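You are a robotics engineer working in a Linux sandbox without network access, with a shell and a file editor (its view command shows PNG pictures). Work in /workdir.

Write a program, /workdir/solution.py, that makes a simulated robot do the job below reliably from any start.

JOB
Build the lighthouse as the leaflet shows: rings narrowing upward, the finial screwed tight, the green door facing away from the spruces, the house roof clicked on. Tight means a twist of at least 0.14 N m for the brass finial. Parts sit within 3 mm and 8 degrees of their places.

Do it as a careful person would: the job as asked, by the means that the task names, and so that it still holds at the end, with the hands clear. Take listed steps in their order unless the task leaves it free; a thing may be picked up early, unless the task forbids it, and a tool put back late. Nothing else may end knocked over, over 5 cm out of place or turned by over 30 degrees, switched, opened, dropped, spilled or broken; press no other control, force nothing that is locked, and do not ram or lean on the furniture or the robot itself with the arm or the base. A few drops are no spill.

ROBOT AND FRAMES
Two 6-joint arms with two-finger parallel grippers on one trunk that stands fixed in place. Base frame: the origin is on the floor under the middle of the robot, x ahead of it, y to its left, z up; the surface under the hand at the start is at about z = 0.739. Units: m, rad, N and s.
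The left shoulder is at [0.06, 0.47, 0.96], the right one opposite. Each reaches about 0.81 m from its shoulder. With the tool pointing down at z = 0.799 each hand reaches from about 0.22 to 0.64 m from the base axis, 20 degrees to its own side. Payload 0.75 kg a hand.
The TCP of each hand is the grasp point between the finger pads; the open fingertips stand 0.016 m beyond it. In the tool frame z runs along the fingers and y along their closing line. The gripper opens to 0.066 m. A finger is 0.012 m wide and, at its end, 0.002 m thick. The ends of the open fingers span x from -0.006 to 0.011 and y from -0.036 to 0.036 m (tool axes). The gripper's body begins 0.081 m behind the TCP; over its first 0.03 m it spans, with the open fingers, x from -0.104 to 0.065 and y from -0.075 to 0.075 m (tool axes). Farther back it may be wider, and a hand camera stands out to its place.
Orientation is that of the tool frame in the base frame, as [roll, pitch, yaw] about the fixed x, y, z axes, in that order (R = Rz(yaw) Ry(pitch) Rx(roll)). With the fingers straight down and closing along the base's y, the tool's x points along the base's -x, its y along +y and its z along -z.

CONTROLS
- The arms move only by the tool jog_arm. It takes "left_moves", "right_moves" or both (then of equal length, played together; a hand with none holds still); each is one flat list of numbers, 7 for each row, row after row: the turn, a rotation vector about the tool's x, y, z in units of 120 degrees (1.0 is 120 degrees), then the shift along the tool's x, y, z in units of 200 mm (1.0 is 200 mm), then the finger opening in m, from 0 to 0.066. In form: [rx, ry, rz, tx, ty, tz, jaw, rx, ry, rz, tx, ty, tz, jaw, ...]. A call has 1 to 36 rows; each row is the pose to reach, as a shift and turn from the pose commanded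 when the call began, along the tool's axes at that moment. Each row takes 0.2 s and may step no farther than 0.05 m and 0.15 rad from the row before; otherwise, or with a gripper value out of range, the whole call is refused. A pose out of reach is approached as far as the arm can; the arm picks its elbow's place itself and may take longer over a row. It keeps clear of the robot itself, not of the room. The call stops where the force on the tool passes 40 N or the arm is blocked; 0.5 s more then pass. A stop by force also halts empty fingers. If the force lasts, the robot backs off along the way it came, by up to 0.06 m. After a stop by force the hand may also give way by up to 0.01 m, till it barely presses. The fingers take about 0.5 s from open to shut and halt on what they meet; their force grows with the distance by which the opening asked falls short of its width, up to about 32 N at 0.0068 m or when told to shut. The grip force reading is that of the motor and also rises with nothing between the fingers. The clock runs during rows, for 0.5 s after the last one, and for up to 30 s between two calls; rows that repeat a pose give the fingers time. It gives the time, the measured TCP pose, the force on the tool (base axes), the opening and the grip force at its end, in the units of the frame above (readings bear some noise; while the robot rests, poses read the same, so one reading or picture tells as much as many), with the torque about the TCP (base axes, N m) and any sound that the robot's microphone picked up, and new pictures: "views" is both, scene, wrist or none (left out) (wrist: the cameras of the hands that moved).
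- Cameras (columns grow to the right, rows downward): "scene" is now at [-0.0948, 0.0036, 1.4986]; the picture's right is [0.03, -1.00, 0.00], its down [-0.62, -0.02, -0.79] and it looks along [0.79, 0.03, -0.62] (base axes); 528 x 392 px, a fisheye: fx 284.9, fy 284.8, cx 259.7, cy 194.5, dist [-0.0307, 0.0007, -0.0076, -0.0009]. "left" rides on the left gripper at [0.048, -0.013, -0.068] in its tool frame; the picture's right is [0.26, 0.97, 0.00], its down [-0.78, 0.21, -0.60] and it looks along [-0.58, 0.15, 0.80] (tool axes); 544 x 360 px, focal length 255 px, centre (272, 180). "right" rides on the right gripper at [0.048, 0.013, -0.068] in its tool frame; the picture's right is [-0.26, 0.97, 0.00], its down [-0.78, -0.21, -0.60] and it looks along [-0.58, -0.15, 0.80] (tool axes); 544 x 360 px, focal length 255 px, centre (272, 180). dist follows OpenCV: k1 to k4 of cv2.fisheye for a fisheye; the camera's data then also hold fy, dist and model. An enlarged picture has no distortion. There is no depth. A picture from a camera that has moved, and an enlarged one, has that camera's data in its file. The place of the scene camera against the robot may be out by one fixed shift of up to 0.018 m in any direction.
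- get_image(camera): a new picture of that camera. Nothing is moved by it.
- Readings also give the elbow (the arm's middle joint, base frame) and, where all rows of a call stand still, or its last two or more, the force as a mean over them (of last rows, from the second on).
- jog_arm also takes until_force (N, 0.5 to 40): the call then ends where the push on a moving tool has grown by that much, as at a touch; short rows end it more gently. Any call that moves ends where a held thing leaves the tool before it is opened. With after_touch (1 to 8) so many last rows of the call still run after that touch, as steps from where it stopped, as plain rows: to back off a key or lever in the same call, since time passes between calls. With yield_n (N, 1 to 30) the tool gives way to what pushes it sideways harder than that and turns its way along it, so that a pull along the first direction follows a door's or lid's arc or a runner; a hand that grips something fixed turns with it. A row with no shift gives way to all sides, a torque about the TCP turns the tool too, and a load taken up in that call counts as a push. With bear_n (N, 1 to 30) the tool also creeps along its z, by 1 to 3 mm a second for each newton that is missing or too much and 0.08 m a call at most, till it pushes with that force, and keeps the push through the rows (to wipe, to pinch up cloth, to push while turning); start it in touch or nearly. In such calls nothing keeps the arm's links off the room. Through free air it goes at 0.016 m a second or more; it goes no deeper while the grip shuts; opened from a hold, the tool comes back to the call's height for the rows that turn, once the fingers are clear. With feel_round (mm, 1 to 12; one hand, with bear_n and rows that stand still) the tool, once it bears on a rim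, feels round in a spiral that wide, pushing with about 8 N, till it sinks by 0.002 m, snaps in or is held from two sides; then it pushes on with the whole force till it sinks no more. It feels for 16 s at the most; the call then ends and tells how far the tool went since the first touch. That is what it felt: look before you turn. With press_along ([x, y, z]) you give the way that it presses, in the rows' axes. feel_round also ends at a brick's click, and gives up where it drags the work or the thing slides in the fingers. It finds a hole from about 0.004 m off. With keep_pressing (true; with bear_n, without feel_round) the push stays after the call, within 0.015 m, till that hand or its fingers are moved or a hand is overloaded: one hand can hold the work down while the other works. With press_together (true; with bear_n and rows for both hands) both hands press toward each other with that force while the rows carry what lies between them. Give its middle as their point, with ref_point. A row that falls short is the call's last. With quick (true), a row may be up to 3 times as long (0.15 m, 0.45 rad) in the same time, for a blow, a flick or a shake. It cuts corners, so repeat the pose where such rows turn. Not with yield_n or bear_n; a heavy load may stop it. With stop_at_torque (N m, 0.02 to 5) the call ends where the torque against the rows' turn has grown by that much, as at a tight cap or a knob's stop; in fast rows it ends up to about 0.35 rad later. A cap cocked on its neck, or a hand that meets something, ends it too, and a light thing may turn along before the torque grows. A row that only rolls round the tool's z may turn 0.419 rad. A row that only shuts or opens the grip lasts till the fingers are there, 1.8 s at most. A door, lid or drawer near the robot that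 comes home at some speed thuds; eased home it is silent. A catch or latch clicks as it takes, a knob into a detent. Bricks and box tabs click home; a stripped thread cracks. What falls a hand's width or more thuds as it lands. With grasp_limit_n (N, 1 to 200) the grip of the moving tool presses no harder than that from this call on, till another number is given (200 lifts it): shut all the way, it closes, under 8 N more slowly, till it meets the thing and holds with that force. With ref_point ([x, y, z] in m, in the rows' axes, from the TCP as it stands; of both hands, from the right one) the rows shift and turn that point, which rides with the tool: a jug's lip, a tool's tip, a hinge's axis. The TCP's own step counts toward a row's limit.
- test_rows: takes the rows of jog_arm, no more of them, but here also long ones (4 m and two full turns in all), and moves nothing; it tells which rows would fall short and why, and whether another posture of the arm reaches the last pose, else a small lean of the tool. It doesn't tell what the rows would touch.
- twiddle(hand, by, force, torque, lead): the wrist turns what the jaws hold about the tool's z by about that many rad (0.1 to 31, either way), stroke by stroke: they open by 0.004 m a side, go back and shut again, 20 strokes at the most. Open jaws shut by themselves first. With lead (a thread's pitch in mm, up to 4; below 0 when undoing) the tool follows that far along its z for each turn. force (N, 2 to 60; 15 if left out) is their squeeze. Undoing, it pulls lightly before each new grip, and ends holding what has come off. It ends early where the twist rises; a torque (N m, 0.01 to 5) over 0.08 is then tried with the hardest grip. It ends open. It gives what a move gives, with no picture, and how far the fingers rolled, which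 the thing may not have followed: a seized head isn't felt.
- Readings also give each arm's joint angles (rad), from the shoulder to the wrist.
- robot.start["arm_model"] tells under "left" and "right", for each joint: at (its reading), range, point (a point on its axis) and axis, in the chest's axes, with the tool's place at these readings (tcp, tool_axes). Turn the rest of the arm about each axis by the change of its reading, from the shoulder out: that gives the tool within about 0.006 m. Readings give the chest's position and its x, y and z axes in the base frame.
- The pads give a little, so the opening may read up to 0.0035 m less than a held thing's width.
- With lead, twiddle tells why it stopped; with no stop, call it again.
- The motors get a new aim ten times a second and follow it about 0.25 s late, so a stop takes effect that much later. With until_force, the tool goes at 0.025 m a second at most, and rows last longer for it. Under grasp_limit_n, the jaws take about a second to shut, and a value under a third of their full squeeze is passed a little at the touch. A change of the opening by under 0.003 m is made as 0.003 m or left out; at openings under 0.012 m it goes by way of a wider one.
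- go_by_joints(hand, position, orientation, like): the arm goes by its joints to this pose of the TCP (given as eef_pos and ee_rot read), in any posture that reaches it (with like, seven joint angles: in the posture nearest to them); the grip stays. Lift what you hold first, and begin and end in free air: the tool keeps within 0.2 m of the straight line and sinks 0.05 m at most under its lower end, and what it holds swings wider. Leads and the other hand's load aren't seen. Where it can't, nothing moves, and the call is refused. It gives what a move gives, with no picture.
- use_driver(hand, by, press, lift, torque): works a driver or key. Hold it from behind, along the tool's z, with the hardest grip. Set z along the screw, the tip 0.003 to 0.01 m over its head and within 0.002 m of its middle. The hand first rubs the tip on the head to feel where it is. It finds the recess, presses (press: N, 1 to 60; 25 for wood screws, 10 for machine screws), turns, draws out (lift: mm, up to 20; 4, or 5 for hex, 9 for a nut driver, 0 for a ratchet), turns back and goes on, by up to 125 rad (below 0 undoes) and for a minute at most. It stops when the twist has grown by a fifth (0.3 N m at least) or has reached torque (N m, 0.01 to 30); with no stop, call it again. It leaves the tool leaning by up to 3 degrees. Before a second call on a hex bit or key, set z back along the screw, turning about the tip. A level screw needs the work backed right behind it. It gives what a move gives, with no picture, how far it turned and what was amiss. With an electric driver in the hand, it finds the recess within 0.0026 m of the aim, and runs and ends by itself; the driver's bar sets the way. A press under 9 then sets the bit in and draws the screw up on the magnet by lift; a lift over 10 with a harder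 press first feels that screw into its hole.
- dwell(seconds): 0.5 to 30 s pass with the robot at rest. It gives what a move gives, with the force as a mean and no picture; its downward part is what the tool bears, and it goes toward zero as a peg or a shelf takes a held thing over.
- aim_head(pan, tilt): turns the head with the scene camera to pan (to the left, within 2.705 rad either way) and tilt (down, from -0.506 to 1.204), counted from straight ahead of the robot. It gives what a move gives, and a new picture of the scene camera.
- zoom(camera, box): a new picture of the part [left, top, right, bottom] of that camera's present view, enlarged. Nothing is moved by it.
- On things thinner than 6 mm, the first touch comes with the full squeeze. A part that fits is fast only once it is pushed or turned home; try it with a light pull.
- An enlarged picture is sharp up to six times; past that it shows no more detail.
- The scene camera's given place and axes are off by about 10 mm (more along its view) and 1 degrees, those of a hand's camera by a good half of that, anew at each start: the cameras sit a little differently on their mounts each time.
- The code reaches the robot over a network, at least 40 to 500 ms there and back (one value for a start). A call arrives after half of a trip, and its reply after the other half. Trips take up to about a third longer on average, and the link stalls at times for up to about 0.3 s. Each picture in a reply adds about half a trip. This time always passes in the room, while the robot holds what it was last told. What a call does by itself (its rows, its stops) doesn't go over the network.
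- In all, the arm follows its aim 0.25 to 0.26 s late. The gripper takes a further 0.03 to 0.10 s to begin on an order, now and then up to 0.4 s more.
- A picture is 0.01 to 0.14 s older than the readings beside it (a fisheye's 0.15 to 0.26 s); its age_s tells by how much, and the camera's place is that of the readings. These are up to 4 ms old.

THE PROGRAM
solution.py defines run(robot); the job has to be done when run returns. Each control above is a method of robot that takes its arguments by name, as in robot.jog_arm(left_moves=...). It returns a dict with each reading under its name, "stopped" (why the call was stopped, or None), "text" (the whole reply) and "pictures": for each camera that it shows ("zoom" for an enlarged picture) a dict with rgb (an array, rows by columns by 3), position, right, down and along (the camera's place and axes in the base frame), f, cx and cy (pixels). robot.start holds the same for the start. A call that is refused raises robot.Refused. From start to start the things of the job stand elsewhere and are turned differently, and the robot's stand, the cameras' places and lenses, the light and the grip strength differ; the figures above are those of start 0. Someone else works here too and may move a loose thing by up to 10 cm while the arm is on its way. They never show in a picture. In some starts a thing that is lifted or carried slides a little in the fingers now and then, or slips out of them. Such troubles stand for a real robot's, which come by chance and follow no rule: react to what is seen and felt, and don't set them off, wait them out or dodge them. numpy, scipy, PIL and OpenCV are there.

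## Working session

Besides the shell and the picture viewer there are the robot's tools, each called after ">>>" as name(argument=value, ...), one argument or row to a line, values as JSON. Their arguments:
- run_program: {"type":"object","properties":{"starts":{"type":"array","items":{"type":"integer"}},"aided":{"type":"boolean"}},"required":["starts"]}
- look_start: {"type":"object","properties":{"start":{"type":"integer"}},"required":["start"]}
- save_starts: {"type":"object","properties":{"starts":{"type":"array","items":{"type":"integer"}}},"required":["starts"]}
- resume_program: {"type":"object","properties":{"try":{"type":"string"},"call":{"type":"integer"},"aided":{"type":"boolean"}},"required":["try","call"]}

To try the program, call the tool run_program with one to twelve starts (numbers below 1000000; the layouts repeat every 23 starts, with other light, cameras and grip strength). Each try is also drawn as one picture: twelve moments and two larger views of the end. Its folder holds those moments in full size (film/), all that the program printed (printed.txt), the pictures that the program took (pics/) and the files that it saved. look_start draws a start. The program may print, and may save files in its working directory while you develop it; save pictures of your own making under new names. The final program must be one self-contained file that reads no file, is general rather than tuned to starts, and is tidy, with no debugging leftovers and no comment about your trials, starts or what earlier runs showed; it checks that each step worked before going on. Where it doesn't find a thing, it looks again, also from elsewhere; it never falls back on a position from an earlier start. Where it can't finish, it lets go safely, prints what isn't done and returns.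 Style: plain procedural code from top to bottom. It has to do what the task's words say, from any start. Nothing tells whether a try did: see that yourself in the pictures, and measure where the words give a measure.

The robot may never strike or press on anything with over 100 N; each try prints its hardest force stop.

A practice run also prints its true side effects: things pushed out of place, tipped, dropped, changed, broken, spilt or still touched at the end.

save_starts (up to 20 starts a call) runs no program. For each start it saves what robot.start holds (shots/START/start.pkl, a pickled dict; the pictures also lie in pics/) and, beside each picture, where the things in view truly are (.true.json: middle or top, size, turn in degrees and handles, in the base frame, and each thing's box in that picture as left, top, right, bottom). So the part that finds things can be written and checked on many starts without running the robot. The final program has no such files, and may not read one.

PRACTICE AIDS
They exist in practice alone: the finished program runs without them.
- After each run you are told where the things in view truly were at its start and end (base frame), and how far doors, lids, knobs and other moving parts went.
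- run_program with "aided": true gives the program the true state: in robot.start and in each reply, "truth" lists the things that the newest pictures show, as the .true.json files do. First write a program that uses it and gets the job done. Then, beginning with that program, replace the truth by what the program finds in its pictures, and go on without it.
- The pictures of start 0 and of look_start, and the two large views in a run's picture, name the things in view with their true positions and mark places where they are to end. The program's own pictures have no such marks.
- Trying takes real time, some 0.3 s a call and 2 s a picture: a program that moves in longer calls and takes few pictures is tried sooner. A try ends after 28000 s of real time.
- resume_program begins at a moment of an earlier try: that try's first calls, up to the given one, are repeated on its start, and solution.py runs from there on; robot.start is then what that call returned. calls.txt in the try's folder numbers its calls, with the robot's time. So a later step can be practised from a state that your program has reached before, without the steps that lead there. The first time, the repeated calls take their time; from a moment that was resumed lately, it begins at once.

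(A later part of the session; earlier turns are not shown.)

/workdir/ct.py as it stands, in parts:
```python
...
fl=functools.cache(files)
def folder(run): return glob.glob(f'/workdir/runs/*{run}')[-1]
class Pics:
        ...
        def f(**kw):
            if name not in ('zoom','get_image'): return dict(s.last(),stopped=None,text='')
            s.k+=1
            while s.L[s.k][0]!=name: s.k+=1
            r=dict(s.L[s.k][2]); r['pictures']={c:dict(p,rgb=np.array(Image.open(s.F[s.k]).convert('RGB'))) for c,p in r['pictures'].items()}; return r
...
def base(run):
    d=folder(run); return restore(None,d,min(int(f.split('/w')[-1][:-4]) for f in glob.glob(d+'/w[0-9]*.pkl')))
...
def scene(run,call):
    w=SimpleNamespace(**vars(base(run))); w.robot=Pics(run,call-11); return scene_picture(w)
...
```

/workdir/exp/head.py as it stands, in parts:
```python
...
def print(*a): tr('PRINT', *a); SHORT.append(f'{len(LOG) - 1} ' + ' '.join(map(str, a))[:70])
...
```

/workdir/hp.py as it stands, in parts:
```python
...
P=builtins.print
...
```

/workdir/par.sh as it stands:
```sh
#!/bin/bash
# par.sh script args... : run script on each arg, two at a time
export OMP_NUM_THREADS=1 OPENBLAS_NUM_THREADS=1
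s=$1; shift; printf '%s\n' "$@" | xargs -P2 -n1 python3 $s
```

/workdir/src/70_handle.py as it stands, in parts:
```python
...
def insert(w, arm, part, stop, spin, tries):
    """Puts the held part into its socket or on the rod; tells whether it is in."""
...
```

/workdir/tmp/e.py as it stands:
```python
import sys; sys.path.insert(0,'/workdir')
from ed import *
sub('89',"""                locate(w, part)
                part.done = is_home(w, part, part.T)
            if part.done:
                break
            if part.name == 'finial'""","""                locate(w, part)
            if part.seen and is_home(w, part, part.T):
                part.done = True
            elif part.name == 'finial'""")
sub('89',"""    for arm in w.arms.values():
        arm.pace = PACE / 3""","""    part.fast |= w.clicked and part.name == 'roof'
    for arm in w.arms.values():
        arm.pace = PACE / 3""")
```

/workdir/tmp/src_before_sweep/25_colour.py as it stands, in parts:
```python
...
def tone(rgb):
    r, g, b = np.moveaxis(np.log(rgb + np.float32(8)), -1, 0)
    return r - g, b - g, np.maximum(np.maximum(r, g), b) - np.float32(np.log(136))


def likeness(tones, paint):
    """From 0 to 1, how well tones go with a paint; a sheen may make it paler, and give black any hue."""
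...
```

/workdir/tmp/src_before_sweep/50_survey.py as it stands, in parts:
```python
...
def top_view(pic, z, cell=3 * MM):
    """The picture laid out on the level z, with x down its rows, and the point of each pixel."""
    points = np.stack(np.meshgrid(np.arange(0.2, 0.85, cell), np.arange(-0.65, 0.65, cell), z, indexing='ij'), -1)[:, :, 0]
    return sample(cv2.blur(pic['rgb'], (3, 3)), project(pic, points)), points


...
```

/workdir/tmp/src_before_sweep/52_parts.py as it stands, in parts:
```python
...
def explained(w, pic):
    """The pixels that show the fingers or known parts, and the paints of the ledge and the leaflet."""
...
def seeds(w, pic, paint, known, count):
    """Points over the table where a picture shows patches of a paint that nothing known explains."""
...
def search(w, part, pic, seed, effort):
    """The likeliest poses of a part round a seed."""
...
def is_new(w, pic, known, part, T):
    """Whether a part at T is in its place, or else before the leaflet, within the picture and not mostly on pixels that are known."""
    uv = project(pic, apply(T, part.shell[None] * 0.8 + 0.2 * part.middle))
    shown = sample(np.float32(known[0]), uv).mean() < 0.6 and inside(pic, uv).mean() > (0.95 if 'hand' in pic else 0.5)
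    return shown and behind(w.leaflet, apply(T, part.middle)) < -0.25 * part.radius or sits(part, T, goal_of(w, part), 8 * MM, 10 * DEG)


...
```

View /workdir/tmp/b.png

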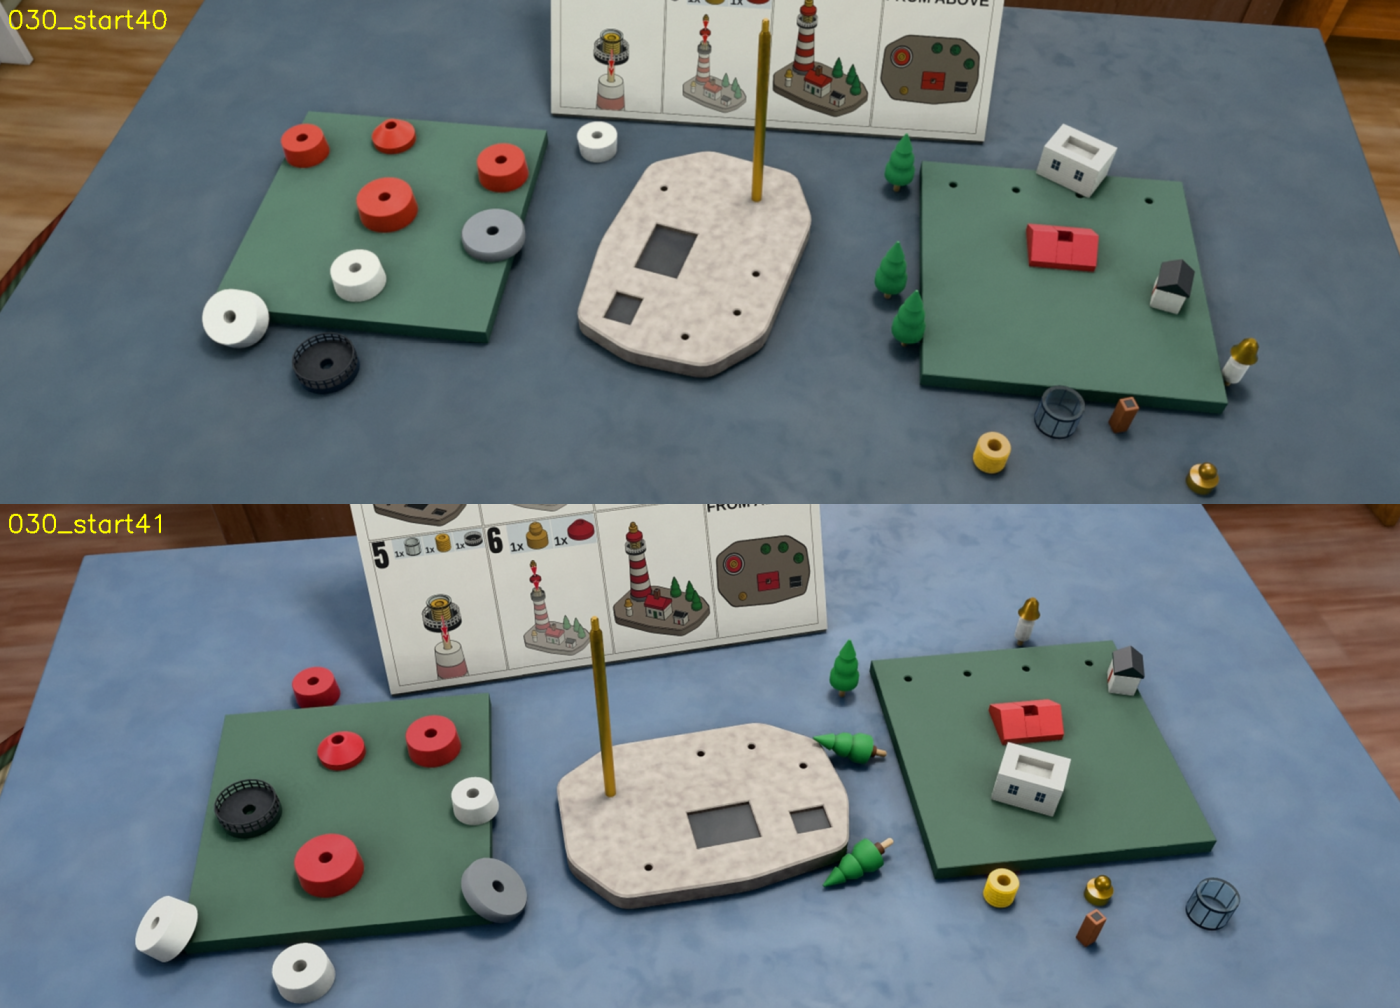

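```bash
cd /workdir && grep "PRINT\|=====" runs/030_start41/trace.txt | awk '$1>780' | cut -c1-200 | head -24; awk '$1>=915 && $1<=1032' runs/030_start41/trace.txt | grep -v "^[0-9]*   " | cut -c1-170 | head -70
```

```text
792 ===== window 1770s
832 ===== dome 1949s
866 ===== finial 2038s
941 PRINT finial: it is not on the stud
978 PRINT finial: no grasp leads to its place
984 PRINT bell post: no grasp leads to its place
1007 PRINT bell post: stopped in row 5 (left hand): the force on the tool passed its limit at 44 N (the readings are from after the stop); the commanded pose is now the measured one
1030 PRINT house: no grasp leads to its place
1131 PRINT house: it is nowhere to be seen
1174 PRINT house: it is nowhere to be seen
1217 PRINT house: it is nowhere to be seen
1260 PRINT house: it is nowhere to be seen
1303 PRINT house: it is nowhere to be seen
1346 PRINT house: it is nowhere to be seen
1389 PRINT house: it is nowhere to be seen
1392 PRINT NOT DONE spruce
1432 PRINT house: it is nowhere to be seen
1435 PRINT NOT DONE house
917 inhand [-0. -0.  0.] [-0.  -0.3  0. ] 0.91
917 seat [0.9 0.9 0.5] [ 0.2 -0.   0.1] [(31, 0.75), (220, 0.87), (140, 0.67)]
919 inhand [ 0.  0. -0.] [-0.  -0.1  0. ] 0.92
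919 seat [1.1 0.5 0.5] [ 0.3 -0.   0. ] [(31, 0.74), (219, 0.88), (138, 0.68)]
919 enter q [1.1, 0.7, 0.79, -0.01, 1.28, 0.03] give 1.41
931 caught True []
932 let go [-0.2  0.7  2.8] rot [ 0.3 -0.3 -0. ] F [1.  3.  7.8] M [-0.09, 0.03, 0.01] roll 0.015 gap 19.5 grip 33.6
934 grip 0.04864331203359657 () gap 48.4 off [ 0.5 -0.4 -0.9] F [-1.  -2.1 -1.1]
935 --- try 2 finial
935 sits True [0. 0. 0.] [-0. -0. 90.]
935 saved
935 stroke left lean 0 angle 300 [-0.95, 0.44, 1.29, 0.0, 1.41, -2.52]
939 seat [ 0.1 -0.2  0.8] [ 0. -0. -0.] [(0, 0.0), (136, 0.79), (185, 0.69)]
940 straddle [0.  0.  0.8] in tool [ 3.5 -0.4 19.4]
941 grip 0.0 (20,) gap 5.1 off [0.2 0.2 3.6] F [ 0.9 -0.7  3. ]
941 PRINT finial: it is not on the stud
942 let go [-0.2 -0.2 -3.6] rot [0.  0.1 0.2] F [ 1.6 -1.4  5. ] M [0.02, 0.06, 0.03] roll 0.030 gap 5.1 grip 19.8
944 grip 0.052 () gap 51.9 off [-0.   0.  -0.1] F [ 1.1 -0.6  0.5]
950 --- try 3 finial
962 found bell post [362.3  23.6 762.2] tilt 85 0.79
962 found spruce None
962 found chimney [ 570.8 -235.9  756.6] tilt 89 0.97
962 found finial None
964 inspect [0.4 0.3 0.9] [0.2 0.  1. ] 0.71 tilt 8
964 inspect [-3.1 -2.1 -6.7] [ 0.5 -1.5 -3.3] 0.71 tilt 8
964 inspect [-3.3 -2.2 -7.2] [ 0.8 -1.4 -1.9] 0.71 tilt 8
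964 inspect [-4.5 -3.1 -9.4] [ 2.  -1.1  8.4] 0.71 tilt 7
964 inspect [0.4 0.3 0.9] [0.2 0.  1. ] 0.71 tilt 8
964 inspect [0.3 0.2 0.6] [0.5 0.5 5.1] 0.71 tilt 8
964 inspect [0.5 0.3 0.9] [0.4 0.4 3.7] 0.72 tilt 8
964 inspect [0.4 0.2 0.7] [0.2 0.8 2.6] 0.70 tilt 8
964 inspect [-3.1 -2.1 -6.7] [ 0.5 -1.5 -3.3] 0.71 tilt 8
964 inspect [-3.3 -2.2 -7.2] [ 0.8 -1.4 -1.9] 0.71 tilt 8
964 inspect [-4.5 -3.1 -9.4] [ 2.  -1.1  8.4] 0.71 tilt 7
964 inspect [-3.2 -2.3 -6.9] [ 3.  -0.8 15.6] 0.70 tilt 8
964 inspect [0.6 0.4 1.2] [0.3 0.2 2.6] 0.70 tilt 8
964 found spruce [477.8  -9.4 744.1] tilt 8 0.70
964 found finial None
966 found finial None
969 found finial None
972 found finial None
974 inspect [-0.5  0.4  2.6] [ 0.1  2.5 -2. ] 0.87 tilt 110
974 found finial [421.9 102.5 746.7] tilt 110 0.87
976 plan finial 11.3  g2.4l22>8R g0.1l45>-45G0
978 inspect [ 0.8 -0.7 -2.5] [-3.1 -1.8  2.9] 0.84 tilt 113
978 plan finial inf 
978 PRINT finial: no grasp leads to its place
984 --- try 2 bell post
984 plan bell post inf 
984 PRINT bell post: no grasp leads to its place
987 --- try 3 spruce
987 sits True [ 2.8  1.  -0.4] [-0.2  7.6 26. ]
987 --- try 3 bell post
999 found bell post [362.2  23.7 762.2] tilt 85 0.79
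999 found spruce None
999 found roof [436.7 -15.5 784.7] tilt 84 0.73
999 found finial None
999 plan bell post 10.0  g1.5l-3>-2R g0.5l47>-38G0
1002 inspect [ 0.6 -0.2 -0.2] [1.  0.2 0.2] 0.87 tilt 85
1002 plan bell post 10.5  g1.5l-4>-2R g0.5l47>-38G0
1007 PRINT bell post: stopped in row 5 (left hand): the force on the tool passed its limit at 44 N (the readings are from after the stop); the commanded pose is now the m
1014 --- try 4 spruce
1026 found house [435.3  -3.3 800. ] tilt 154 0.84
1026 found spruce None
1026 found roof [440.2 -21.  786.7] tilt 84 0.73
1026 found finial None
1028 inspect [0.5 0.3 0.9] [-0.   0.   1.4] 0.71 tilt 7
1028 inspect [0.5 0.3 1. ] [-0.1  0.2  1.7] 0.70 tilt 8
1028 inspect [0.4 0.3 0.8] [-0.2  0.2 -1.1] 0.71 tilt 8
1028 inspect [ 0. -0.  0.] [-0.1  0.1  0. ] 0.71 tilt 7
```

```bash
cd /workdir && cat > tmp/l2.py <<'E'
import sys,resource; sys.path.insert(0,'/workdir')
from ct import *
run=sys.argv[1]; d=folder(run); k=min(int(f.split('/w')[-1][:-4]) for f in glob.glob(d+'/w[0-9]*.pkl'))
w=base(run); pic=scene(run,k); pic['tone']=tone(pic['rgb'])
known=explained(w,pic)
for p in w.parts:
    if p.T is None:
      for paint in p.paints:
        ss=seeds(w,pic,paint,known,6); P(p.name,paint,np.round(ss,3).tolist())
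        for s in [np.array([*eval(sys.argv[2]),w.table+.02])]:
            for e in (0,2):
                fs=search(w,p,pic,s,e); P(np.round(s,3).tolist(),e,[(round(float(f.support),2),round(float(f.score)*1e3),is_new(w,pic,known,p,f.T)) for f in fs][:4])
E
python3 tmp/l2.py 030_start40 0.423,0.318; cat > tmp/tb.py <<'E'
import sys; sys.path.insert(0,'/workdir')
from ct import *
run=sys.argv[1]; d=folder(run); k=min(int(f.split('/w')[-1][:-4]) for f in glob.glob(d+'/w[0-9]*.pkl'))
w=base(run); pic=scene(run,k); v,_=top_view(pic,w.table); t=np.array(tone(v[10:35,100:330])).reshape(3,-1)
P(f'{np.median(t[2]):.2f}',run,np.round(np.median(t,1),2).tolist(),*[f'{n} {likeness(t,getattr(S,n)).mean():.2f}' for n in ('BLACK','GREY','MAT','DARK','WHITE','SHADE') if likeness(t,getattr(S,n)).mean()>.03])
E
ls runs | grep ^030 | tr '\n' ' ' >> tmp/RUNS2; ./par.sh tmp/tb.py $(cat tmp/RUNS2) | sort -n | sed 's/0000*[0-9]*//g; s/9999*[0-9]*//g'
```

```text
gallery 9 [[0.674, 0.04, 0.757], [0.671, 0.064, 0.757], [0.674, 0.016, 0.757], [0.662, -0.065, 0.757], [0.671, -0.008, 0.757], [0.656, -0.266, 0.757]]
[0.423, 0.318, 0.752] 0 [(0.62, 82, np.True_)]
[0.423, 0.318, 0.752] 2 [(0.66, 59, np.True_), (0.45, -15, np.True_), (0.43, -24, np.True_), (0.62, 83, np.True_)]
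-0.10 030_start40 [-0.14, 0.09, -0.1] BLACK 0.96 GREY 0.81 MAT 0.04 DARK 0.08 WHITE 0.30 SHADE 0.91
-0.07 028_start17 [-0.23, 0.1, -0.07] BLACK 0.21 GREY 0.08 MAT 0.04 DARK 0.06 WHITE 0.03 SHADE 0.11
-0.02 020_start9 [-0.18, 0.05, -0.01] BLACK 0.52 GREY 0.29 MAT 0.09 DARK 0.05 WHITE 0.12 SHADE 0.39
0.01 020_start4 [-0.28, 0.10, 0.00] BLACK 0.04 DARK 0.05
0.02 028_start12 [-0.10, 0.18, 0.01] BLACK 0.08 GREY 0.08 DARK 0.04 WHITE 0.03 SHADE 0.26
0.05 028_start15 [-0.21, 0.05, 0.05] BLACK 0.14 GREY 0.08 MAT 0.09 DARK 0.05 WHITE 0.04 SHADE 0.10
0.06 021_start1 [-0.18, 0.15, 0.05] BLACK 0.14 GREY 0.11 DARK 0.04 WHITE 0.04 SHADE 0.25
0.06 028_start13 [-0.15, 0.07, 0.05] BLACK 0.43 GREY 0.54 MAT 0.05 DARK 0.04 WHITE 0.18 SHADE 0.60
0.07 020_start2 [-0.18, 0.07, 0.07] BLACK 0.28 GREY 0.24 MAT 0.05 DARK 0.04 WHITE 0.08 SHADE 0.28
0.07 027_start24 [-0.14, 0.15, 0.07] BLACK 0.16 GREY 0.19 DARK 0.04 WHITE 0.06 SHADE 0.51
0.07 028_start20 [-0.14, 0.11, 0.07] BLACK 0.32 GREY 0.46 DARK 0.03 WHITE 0.10 SHADE 0.72
0.10 020_start6 [-0.21, 0.10, 0.1] BLACK 0.10 GREY 0.07 SHADE 0.09
0.10 030_start44 [-0.2, 0.05, 0.1] BLACK 0.18 GREY 0.15 MAT 0.09 WHITE 0.06 SHADE 0.17
0.11 027_start26 [-0.10, 0.25, 0.10] BLACK 0.22 DARK 0.24 SHADE 0.04
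0.11 030_start37 [-0.09, 0.23, 0.10] GREY 0.03 SHADE 0.07
0.12 021_start11 [-0.20, 0.18, 0.11] BLACK 0.18 GREY 0.03 DARK 0.17 SHADE 0.06
0.13 027_start29 [-0.20, 0.09, 0.12] BLACK 0.32 GREY 0.08 DARK 0.26 SHADE 0.08
0.15 028_start16 [-0.18, 0.2, 0.15] BLACK 0.21 DARK 0.21 SHADE 0.06
0.17 030_start45 [-0.07, 0.2, 0.17] BLACK 0.04 GREY 0.05 SHADE 0.12
0.19 019_start3 [-0.15, 0.05, 0.18] BLACK 0.15 GREY 0.37 MAT 0.06 WHITE 0.13 SHADE 0.25
0.19 019_start5 [-0.18, 0.09, 0.18] BLACK 0.12 GREY 0.20 MAT 0.03 WHITE 0.06 SHADE 0.16
0.19 027_start33 [-0.28, 0.11, 0.18]
0.21 021_start10 [-0.18, 0.17, 0.20] BLACK 0.07 GREY 0.07 DARK 0.04 SHADE 0.11
0.23 030_start41 [-0.14, 0.12, 0.23] BLACK 0.09 GREY 0.32 WHITE 0.07 SHADE 0.29
0.24 028_start19 [-0.18, 0.11, 0.23] BLACK 0.08 GREY 0.16 WHITE 0.04 SHADE 0.14
0.25 028_start14 [-0.25, 0.15, 0.25]
0.26 019_start0 [-0.12, 0.31, 0.25]
0.26 019_start7 [-0.17, 0.10, 0.25] BLACK 0.09 GREY 0.30 WHITE 0.07 SHADE 0.16
0.26 021_start8 [-0.23, 0.23, 0.25]
0.26 028_start22 [-0.11, 0.20, 0.25] BLACK 0.20 DARK 0.20 SHADE 0.05
0.29 029_start18 [-0.09, 0.25, 0.28] BLACK 0.05 DARK 0.06 SHADE 0.03
0.32 030_start43 [-0.21, 0.18, 0.31] SHADE 0.03
0.39 028_start21 [-0.15, 0.27, 0.38]
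```

```bash
cd /workdir && awk '$1>=866 && $1<=951' runs/030_start41/trace.txt | cut -c1-150 | tail -62; python3 cp.py 030_start41 4 420 916:952
```

```text
880 inhand [-0.  -0.   0.1] [ 0.1 -0.2 -0. ] 0.90
880 seat [0.9 0.4 0.5] [ 0.3 -0.1  0.1] [(31, 0.7), (218, 0.87), (137, 0.69)]
880 enter q [1.11, 0.69, 0.81, -0.01, 1.26, 0.03] give 1.41
883   appr [-0.5 -0.1  1.6] aim [0. 0.] rot [ 0.1 -0.3  0.1] F [4.1 8.  1.2]
884   on -2.8 [-0.6 -0.1  4.4] lag 4.8 F [-1.1 -1.3 -2. ]
885   on -2.8 [-0.7 -0.1  4.4] lag 7.6 F [-1.  -1.2 -1.8]
886   on 0.0 [-1.   0.7  5.5] lag 8.7 F [ 0.6  0.9 -1.2]
888   on 0.0 [-6.2  3.9  8.5] lag 3.0 F [-0.4 -1.8 -0.6]
889   on 0.0 [ 3.3 -0.3 10.2] lag 4.7 F [-1.7 -4.7 -3.3]
890   on 0.0 [-2.   2.4 10.1] lag 4.6 F [ 0.9  1.7 -0.6]
890 caught False []
893   appr [0.  0.6 2.2] aim [-0.5  1.1] rot [ 0.  0. -0.] F [0.7 1.2 1. ]
894   on -2.8 [ 0.4  0.3 -0.3] lag 0.0 F [-1.4 -1.7  0.5]
895   on -2.8 [ 0.4  0.3 -0.3] lag 2.8 F [-0.4 -1.1 -0.7]
896   on -2.8 [ 0.7  1.1 -2.2] lag 3.7 F [0.5 2.9 1.8]
897   on -2.8 [ 1.6  1.9 -4.1] lag 4.8 F [1.4 3.5 1.4]
899   on 0.0 [-4.1  5.1 -1.9] lag 2.2 F [-2.8 -5.2 -2.2]
900   on 0.0 [ 5.5  0.  -0.1] lag 3.9 F [-2.6 -5.8 -2. ]
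901   on 0.0 [1.1 2.7 0.7] lag 4.7 F [-2.2 -6.3 -1.5]
901 caught False []
904   appr [ 0.6 -1.2  4.7] aim [ 0.3 -1.1] rot [-0.1  0.1 -0. ] F [3.4 6.8 1.4]
905   on -2.8 [ 0.  -2.3 -0.3] lag 0.1 F [4.2 8.3 0.2]
906   on -2.8 [ 0.9 -1.3 -1. ] lag 2.2 F [ 4.2  7.3 -0.1]
907   on -2.8 [ 1.1 -1.2 -0.9] lag 5.1 F [2.4 6.4 1.1]
908   on 0.0 [ 1.7 -1.2 -2.2] lag 3.8 F [1.2 5.3 0.2]
909   on -2.8 [ 1.6 -1.5 -2.3] lag 6.5 F [2.3 3.7 3.3]
910   on -2.8 [ 1.7 -1.6 -2.3] lag 9.3 F [2.  4.5 5.6]
912   on 0.0 [ 1.1 -0.4 -2.6] lag -0.3 F [2.7 4.4 3. ]
913   on 0.0 [ 7.3 -3.7 -0.1] lag 2.3 F [-3.1 -5.4 -2.8]
914   on 0.0 [ 3.2 -1.5 -0.2] lag 2.2 F [2.9 2.1 1.2]
914 caught False []
916   on 7.6 [-0.3  0.  17.5] lag -2.1 F [-3.1 -6.6 -3. ]
917 inhand [-0. -0.  0.] [-0.  -0.3  0. ] 0.91
917 seat [0.9 0.9 0.5] [ 0.2 -0.   0.1] [(31, 0.75), (220, 0.87), (140, 0.67)]
919 inhand [ 0.  0. -0.] [-0.  -0.1  0. ] 0.92
919 seat [1.1 0.5 0.5] [ 0.3 -0.   0. ] [(31, 0.74), (219, 0.88), (138, 0.68)]
919 enter q [1.1, 0.7, 0.79, -0.01, 1.28, 0.03] give 1.41
922   appr [ 1.1 -0.2  4.9] aim [0. 0.] rot [ 0.3 -0.2 -0.1] F [3.3 7.8 1.6]
923   on -2.8 [ 0.2 -0.8 -2.2] lag -1.9 F [ 0.1  1.2 -1.2]
924   on -2.8 [ 0.6 -0.2 -1.9] lag 1.3 F [3.  7.6 1.3]
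925   on -2.8 [ 0.6 -0.4 -2.4] lag 3.6 F [3. 7. 4.]
926   on -2.8 [ 0.7 -0.2 -2.4] lag 6.4 F [2.6 4.7 4.1]
927   on -2.8 [ 0.7 -0.2 -2.4] lag 9.2 F [2.1 6.4 6.5]
929   on 0.0 [ 0.4  0.1 -2.4] lag 0.0 F [ 1.3 -0.6  2. ]
930   on 0.0 [ 5.3 -2.9 -0.6] lag 1.8 F [-1.4 -4.2 -1.4]
931   on 0.0 [ 0.  -0.1 -0.6] lag 1.8 F [-1.3 -2.3 -1.4]
931 caught True []
932   on -2.8 [ 0.6  0.5 -2.4] lag 2.8 F [1.  3.  7.8]
932 let go [-0.2  0.7  2.8] rot [ 0.3 -0.3 -0. ] F [1.  3.  7.8] M [-0.09, 0.03, 0.01] roll 0.015 gap 19.5 grip 33.6
934    ~ jog_arm heard: thud
934 grip 0.04864331203359657 () gap 48.4 off [ 0.5 -0.4 -0.9] F [-1.  -2.1 -1.1]
935 --- try 2 finial
935 sits True [0. 0. 0.] [-0. -0. 90.]
935 saved
935 stroke left lean 0 angle 300 [-0.95, 0.44, 1.29, 0.0, 1.41, -2.52]
939 seat [ 0.1 -0.2  0.8] [ 0. -0. -0.] [(0, 0.0), (136, 0.79), (185, 0.69)]
940 straddle [0.  0.  0.8] in tool [ 3.5 -0.4 19.4]
941 grip 0.0 (20,) gap 5.1 off [0.2 0.2 3.6] F [ 0.9 -0.7  3. ]
941 PRINT finial: it is not on the stud
942 let go [-0.2 -0.2 -3.6] rot [0.  0.1 0.2] F [ 1.6 -1.4  5. ] M [0.02, 0.06, 0.03] roll 0.030 gap 5.1 grip 19.8
944 grip 0.052 () gap 51.9 off [-0.   0.  -0.1] F [ 1.1 -0.6  0.5]
950 --- try 3 finial
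```

View /workdir/tmp/a.png

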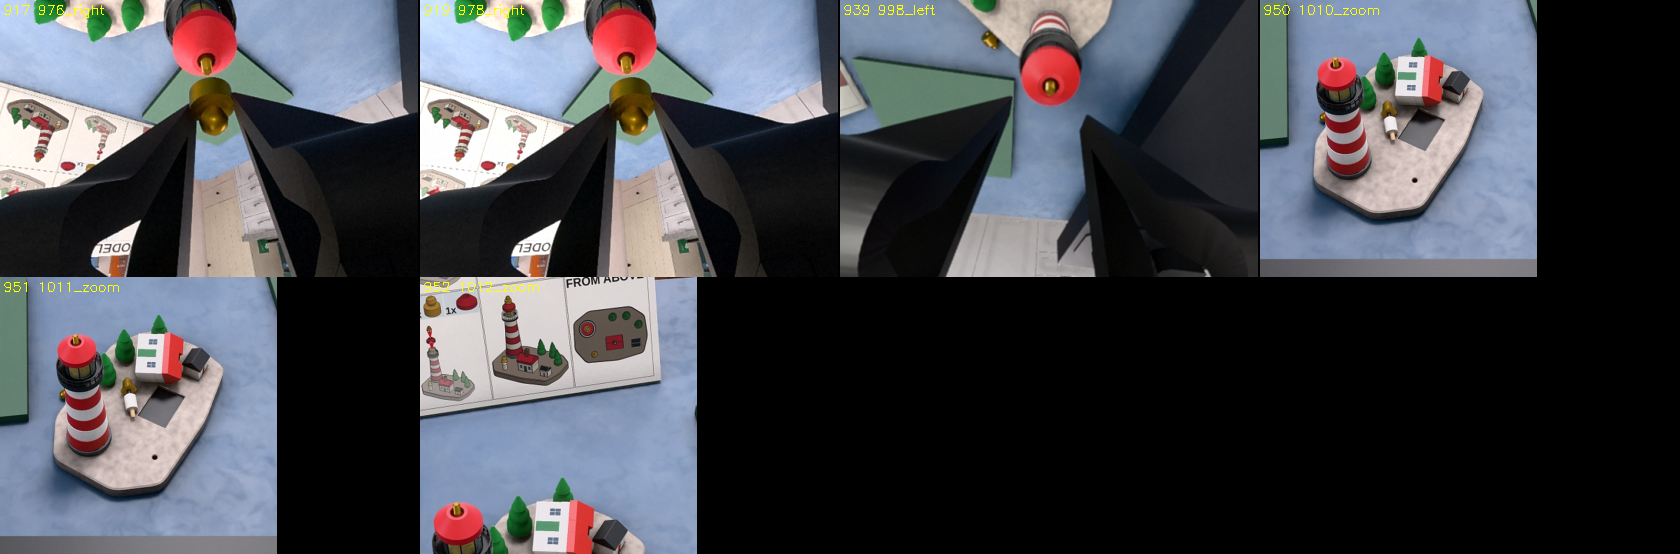

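```bash
cd /workdir && python3 - <<'E'
import sys; sys.path.insert(0,'/workdir')
from ct import *
L=fl('030_start41')[1]
for k in (866,878,917,919,939,950):
    P(k,L[k][0],[(t['name'][:9],np.round(np.array(t['centre'])*1e3).astype(int).tolist(),round(t['tilt'])) for t in L[k][2].get('truth',[]) if any(n in t['name'] for n in ('house','ledge','chimn','bell','finial'))])
for k in range(932,951): P(k,L[k][0],[l for l in L[k][2]['text'].split('\n') if 'heard' in l])
E
for r in runs/027* runs/030* runs/021*; do echo "== $r"; awk '/===== finial/{f=1} f' $r/trace.txt | grep -E "enter q|caught|  on |appr" | awk '/enter q/{print "  q2",$6,"give",$NF} /appr/{n=0} /  on /{gsub(/[\[\]]/," "); n++; x[n]=$4;y[n]=$5;z[n]=$6} /caught/{d=sqrt((x[n-2]-x[n-1])^2+(y[n-2]-y[n-1])^2); printf "    %s z %.1f -> %.1f %.1f %.1f  at %.1f %.1f ptp %.1f\n",$3,z[n-3],z[n-2],z[n-1],z[n],x[n-3],y[n-3],d}' | head -24; done
```

```text
866 zoom [('granite l', [390, 16, 840], 0), ('keeper ho', [387, -11, 767], 0), ('brick chi', [387, -11, 807], 0)]
878 get_image [('granite l', [390, 16, 840], 0), ('keeper ho', [387, -11, 767], 0), ('brick chi', [387, -11, 807], 0)]
917 get_image [('granite l', [390, 16, 840], 0), ('keeper ho', [387, -11, 767], 0), ('brick chi', [387, -11, 807], 0)]
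919 get_image [('granite l', [390, 16, 840], 0), ('keeper ho', [387, -11, 767], 0), ('brick chi', [387, -11, 807], 0)]
939 get_image [('granite l', [390, 16, 840], 0), ('keeper ho', [442, 1, 782], 85), ('brick chi', [581, -224, 756], 90)]
950 zoom [('granite l', [390, 16, 840], 0), ('keeper ho', [442, 1, 782], 85)]
932 jog_arm []
933 jog_arm []
934 jog_arm ['heard: thud']
935 jog_arm []
936 jog_arm []
937 go_by_joints []
938 jog_arm []
939 get_image []
940 jog_arm []
941 jog_arm []
942 dwell []
943 jog_arm []
944 jog_arm []
945 jog_arm []
946 jog_arm []
947 jog_arm []
948 go_by_joints []
949 dwell []
950 zoom []
== runs/027_start24
  q2 1.05, give 1.81
    True z -0.0 -> -0.7 -0.1 0.5  at 0.4 0.9 ptp 2.8
== runs/027_start26
  q2 0.92, give 1.51
    False z -0.5 -> -0.3 -0.5 -0.5  at 2.3 -1.1 ptp 9.3
    True z -0.6 -> -0.6 -0.5 -0.4  at 0.7 3.0 ptp 4.1
== runs/027_start29
== runs/027_start33
  q2 1.01, give 1.15
    False z -0.9 -> -0.8 0.1 0.5  at 1.0 -0.1 ptp 9.3
    True z -0.8 -> -0.7 -1.5 -1.4  at 1.5 0.8 ptp 2.3
== runs/030_start37
  q2 0.98, give 0.92
    True z -5.2 -> -5.2 -4.6 -4.4  at 1.0 -0.2 ptp 0.9
== runs/030_start40
== runs/030_start41
  q2 0.81, give 1.41
    False z 5.5 -> 8.5 10.2 10.1  at -1.0 0.7 ptp 10.4
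    False z -4.1 -> -1.9 -0.1 0.7  at 1.6 1.9 ptp 10.9
    False z -2.3 -> -2.6 -0.1 -0.2  at 1.7 -1.6 ptp 7.0
  q2 0.79, give 1.41
    True z -2.4 -> -2.4 -0.6 -0.6  at 0.7 -0.2 ptp 5.7
  q2 1.96, give 0.51
  q2 1.23, give 1.02
== runs/030_start43
  q2 0.85, give 1.52
    False z -1.7 -> -1.5 -1.6 -1.6  at 0.6 1.1 ptp 8.6
    True z -4.3 -> -3.0 -2.9 -3.0  at 1.0 2.4 ptp 1.3
== runs/030_start44
  q2 0.92, give 1.53
    True z -4.7 -> -4.4 -4.4 -4.5  at 0.9 0.9 ptp 0.5
== runs/030_start45
  q2 1.0, give 0.95
    True z -1.0 -> -1.1 -1.4 -1.4  at 0.4 -0.4 ptp 1.6
== runs/021_start1
  q2 0.96, give 1.58
== runs/021_start10
  q2 1.0, give 1.11
== runs/021_start11
  q2 1.03, give 1.13
    True z -0.1 -> -0.1 -0.2 -0.1  at 0.7 -0.3 ptp 3.2
== runs/021_start8
  q2 1.02, give 0.98
    False z 0.2 -> 2.7 2.7 0.7  at 0.3 -0.2 ptp 10.5
    False z -1.5 -> -1.3 -1.2 -1.3  at 0.4 1.1 ptp 9.0
```

```bash
cd /workdir && cat > tmp/ins.py <<'E'
import re,glob,sys,numpy as np
rows=[]
for f in sorted(sum((glob.glob(f'/workdir/runs/{r}*/trace.txt') for r in sys.argv[1].split(',')),[])):
    T=open(f).read().split('\n'); name=None; cur=None; seat=False
    for l in T:
        if m:=re.search(r'===== (.*) \d+s|--- try \d+ (.*)',l): name=m[1] or m[2]
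        if m:=re.search(r'enter q (\[.*\]) give (.*)',l):
            q=eval(m[1]); cur=dict(run=f.split('/')[-2],call=l.split()[0],name=name,q2=q[2],give=float(m[2]),n=0,z=[],xy=[])
            if seat: rows.append(cur)
        seat=' seat ' in l
        if cur and (m:=re.search(r'appr \[(.*?)\] aim \[(.*?)\]',l)): cur['n']+=1; p=np.array(m[1].split(),float); cur['z'].append(p[2]-2.5); cur['xy'].append(np.hypot(*(p[:2]-np.array(m[2].split(),float))))
        if 'let go' in l: cur=None
for lo,hi in ((0,.8),(.8,.9),(.9,1),(1,1.15),(1.15,1.4),(1.4,3)):
  for g0,g1 in ((0,1.2),(1.2,9)):
    R=[r for r in rows if lo<=r['q2']<hi and g0<=r['give']<g1]
    if R: print(f'q2 {lo}-{hi} give>{g0} n {len(R)} tries {np.mean([r["n"] for r in R]):.2f} zrms {np.sqrt(np.mean(np.square(sum((r["z"] for r in R),[])))):.1f} xy {np.mean(sum((r["xy"] for r in R),[])):.2f}')
for n in sorted({r['name'] for r in rows}): print(n,*[r['n'] for r in rows if r['name']==n],sep='')
E
python3 tmp/ins.py 027,030
```

```text
q2 0-0.8 give>0 n 6 tries 3.50 zrms 1.7 xy 0.88
q2 0-0.8 give>1.2 n 7 tries 1.00 zrms 2.0 xy 1.03
q2 0.8-0.9 give>0 n 5 tries 1.00 zrms 2.3 xy 0.91
q2 0.8-0.9 give>1.2 n 16 tries 1.44 zrms 2.0 xy 0.90
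q2 0.9-1 give>0 n 15 tries 1.07 zrms 1.1 xy 0.86
q2 0.9-1 give>1.2 n 22 tries 1.18 zrms 2.1 xy 1.02
q2 1-1.15 give>0 n 14 tries 1.36 zrms 1.2 xy 0.70
q2 1-1.15 give>1.2 n 28 tries 1.36 zrms 1.7 xy 1.04
q2 1.15-1.4 give>0 n 30 tries 1.23 zrms 1.5 xy 0.84
q2 1.15-1.4 give>1.2 n 32 tries 1.69 zrms 1.3 xy 1.02
q2 1.4-3 give>0 n 29 tries 1.14 zrms 0.9 xy 0.84
q2 1.4-3 give>1.2 n 4 tries 1.25 zrms 1.3 xy 1.43
bell post1111311113
chimney111111113
dome111011111
finial122131211
gallery11121111
house11234333333473311111112
large red ring131111111
large white ring2312111111
lens11111111
medium red ring1111111111
medium white ring111131111
plinth1113111111
roof1112111131
shed31112211231212312131
small red ring111111111
small white ring1111111112
spruce111311112111111112111111111
window11112111
```

```bash
cd /workdir && wc -l src/*.py && cat mk.sh
```

```text
    83 src/10_geometry.py
    95 src/20_mesh.py
   166 src/22_kit.py
    48 src/25_colour.py
   188 src/30_fit.py
    71 src/40_arm.py
   102 src/42_room.py
   140 src/45_motion.py
   202 src/50_survey.py
   200 src/52_parts.py
   126 src/55_calibrate.py
   162 src/60_plan.py
   269 src/70_handle.py
    57 src/71_sweep.py
    39 src/72_press.py
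    78 src/75_screw.py
    82 src/80_tow.py
    85 src/89_world.py
  2193 total
#!/bin/bash
# mk.sh [exp] : build solution.py from src (+ exp/head.py + exp/NAME.py)
cd /workdir; cat src/*.py > solution.py
[ -n "$1" ] && cat exp/head.py $(for e in "$@"; do echo exp/$e.py; done) >> solution.py
python3 -c "import solution"
```

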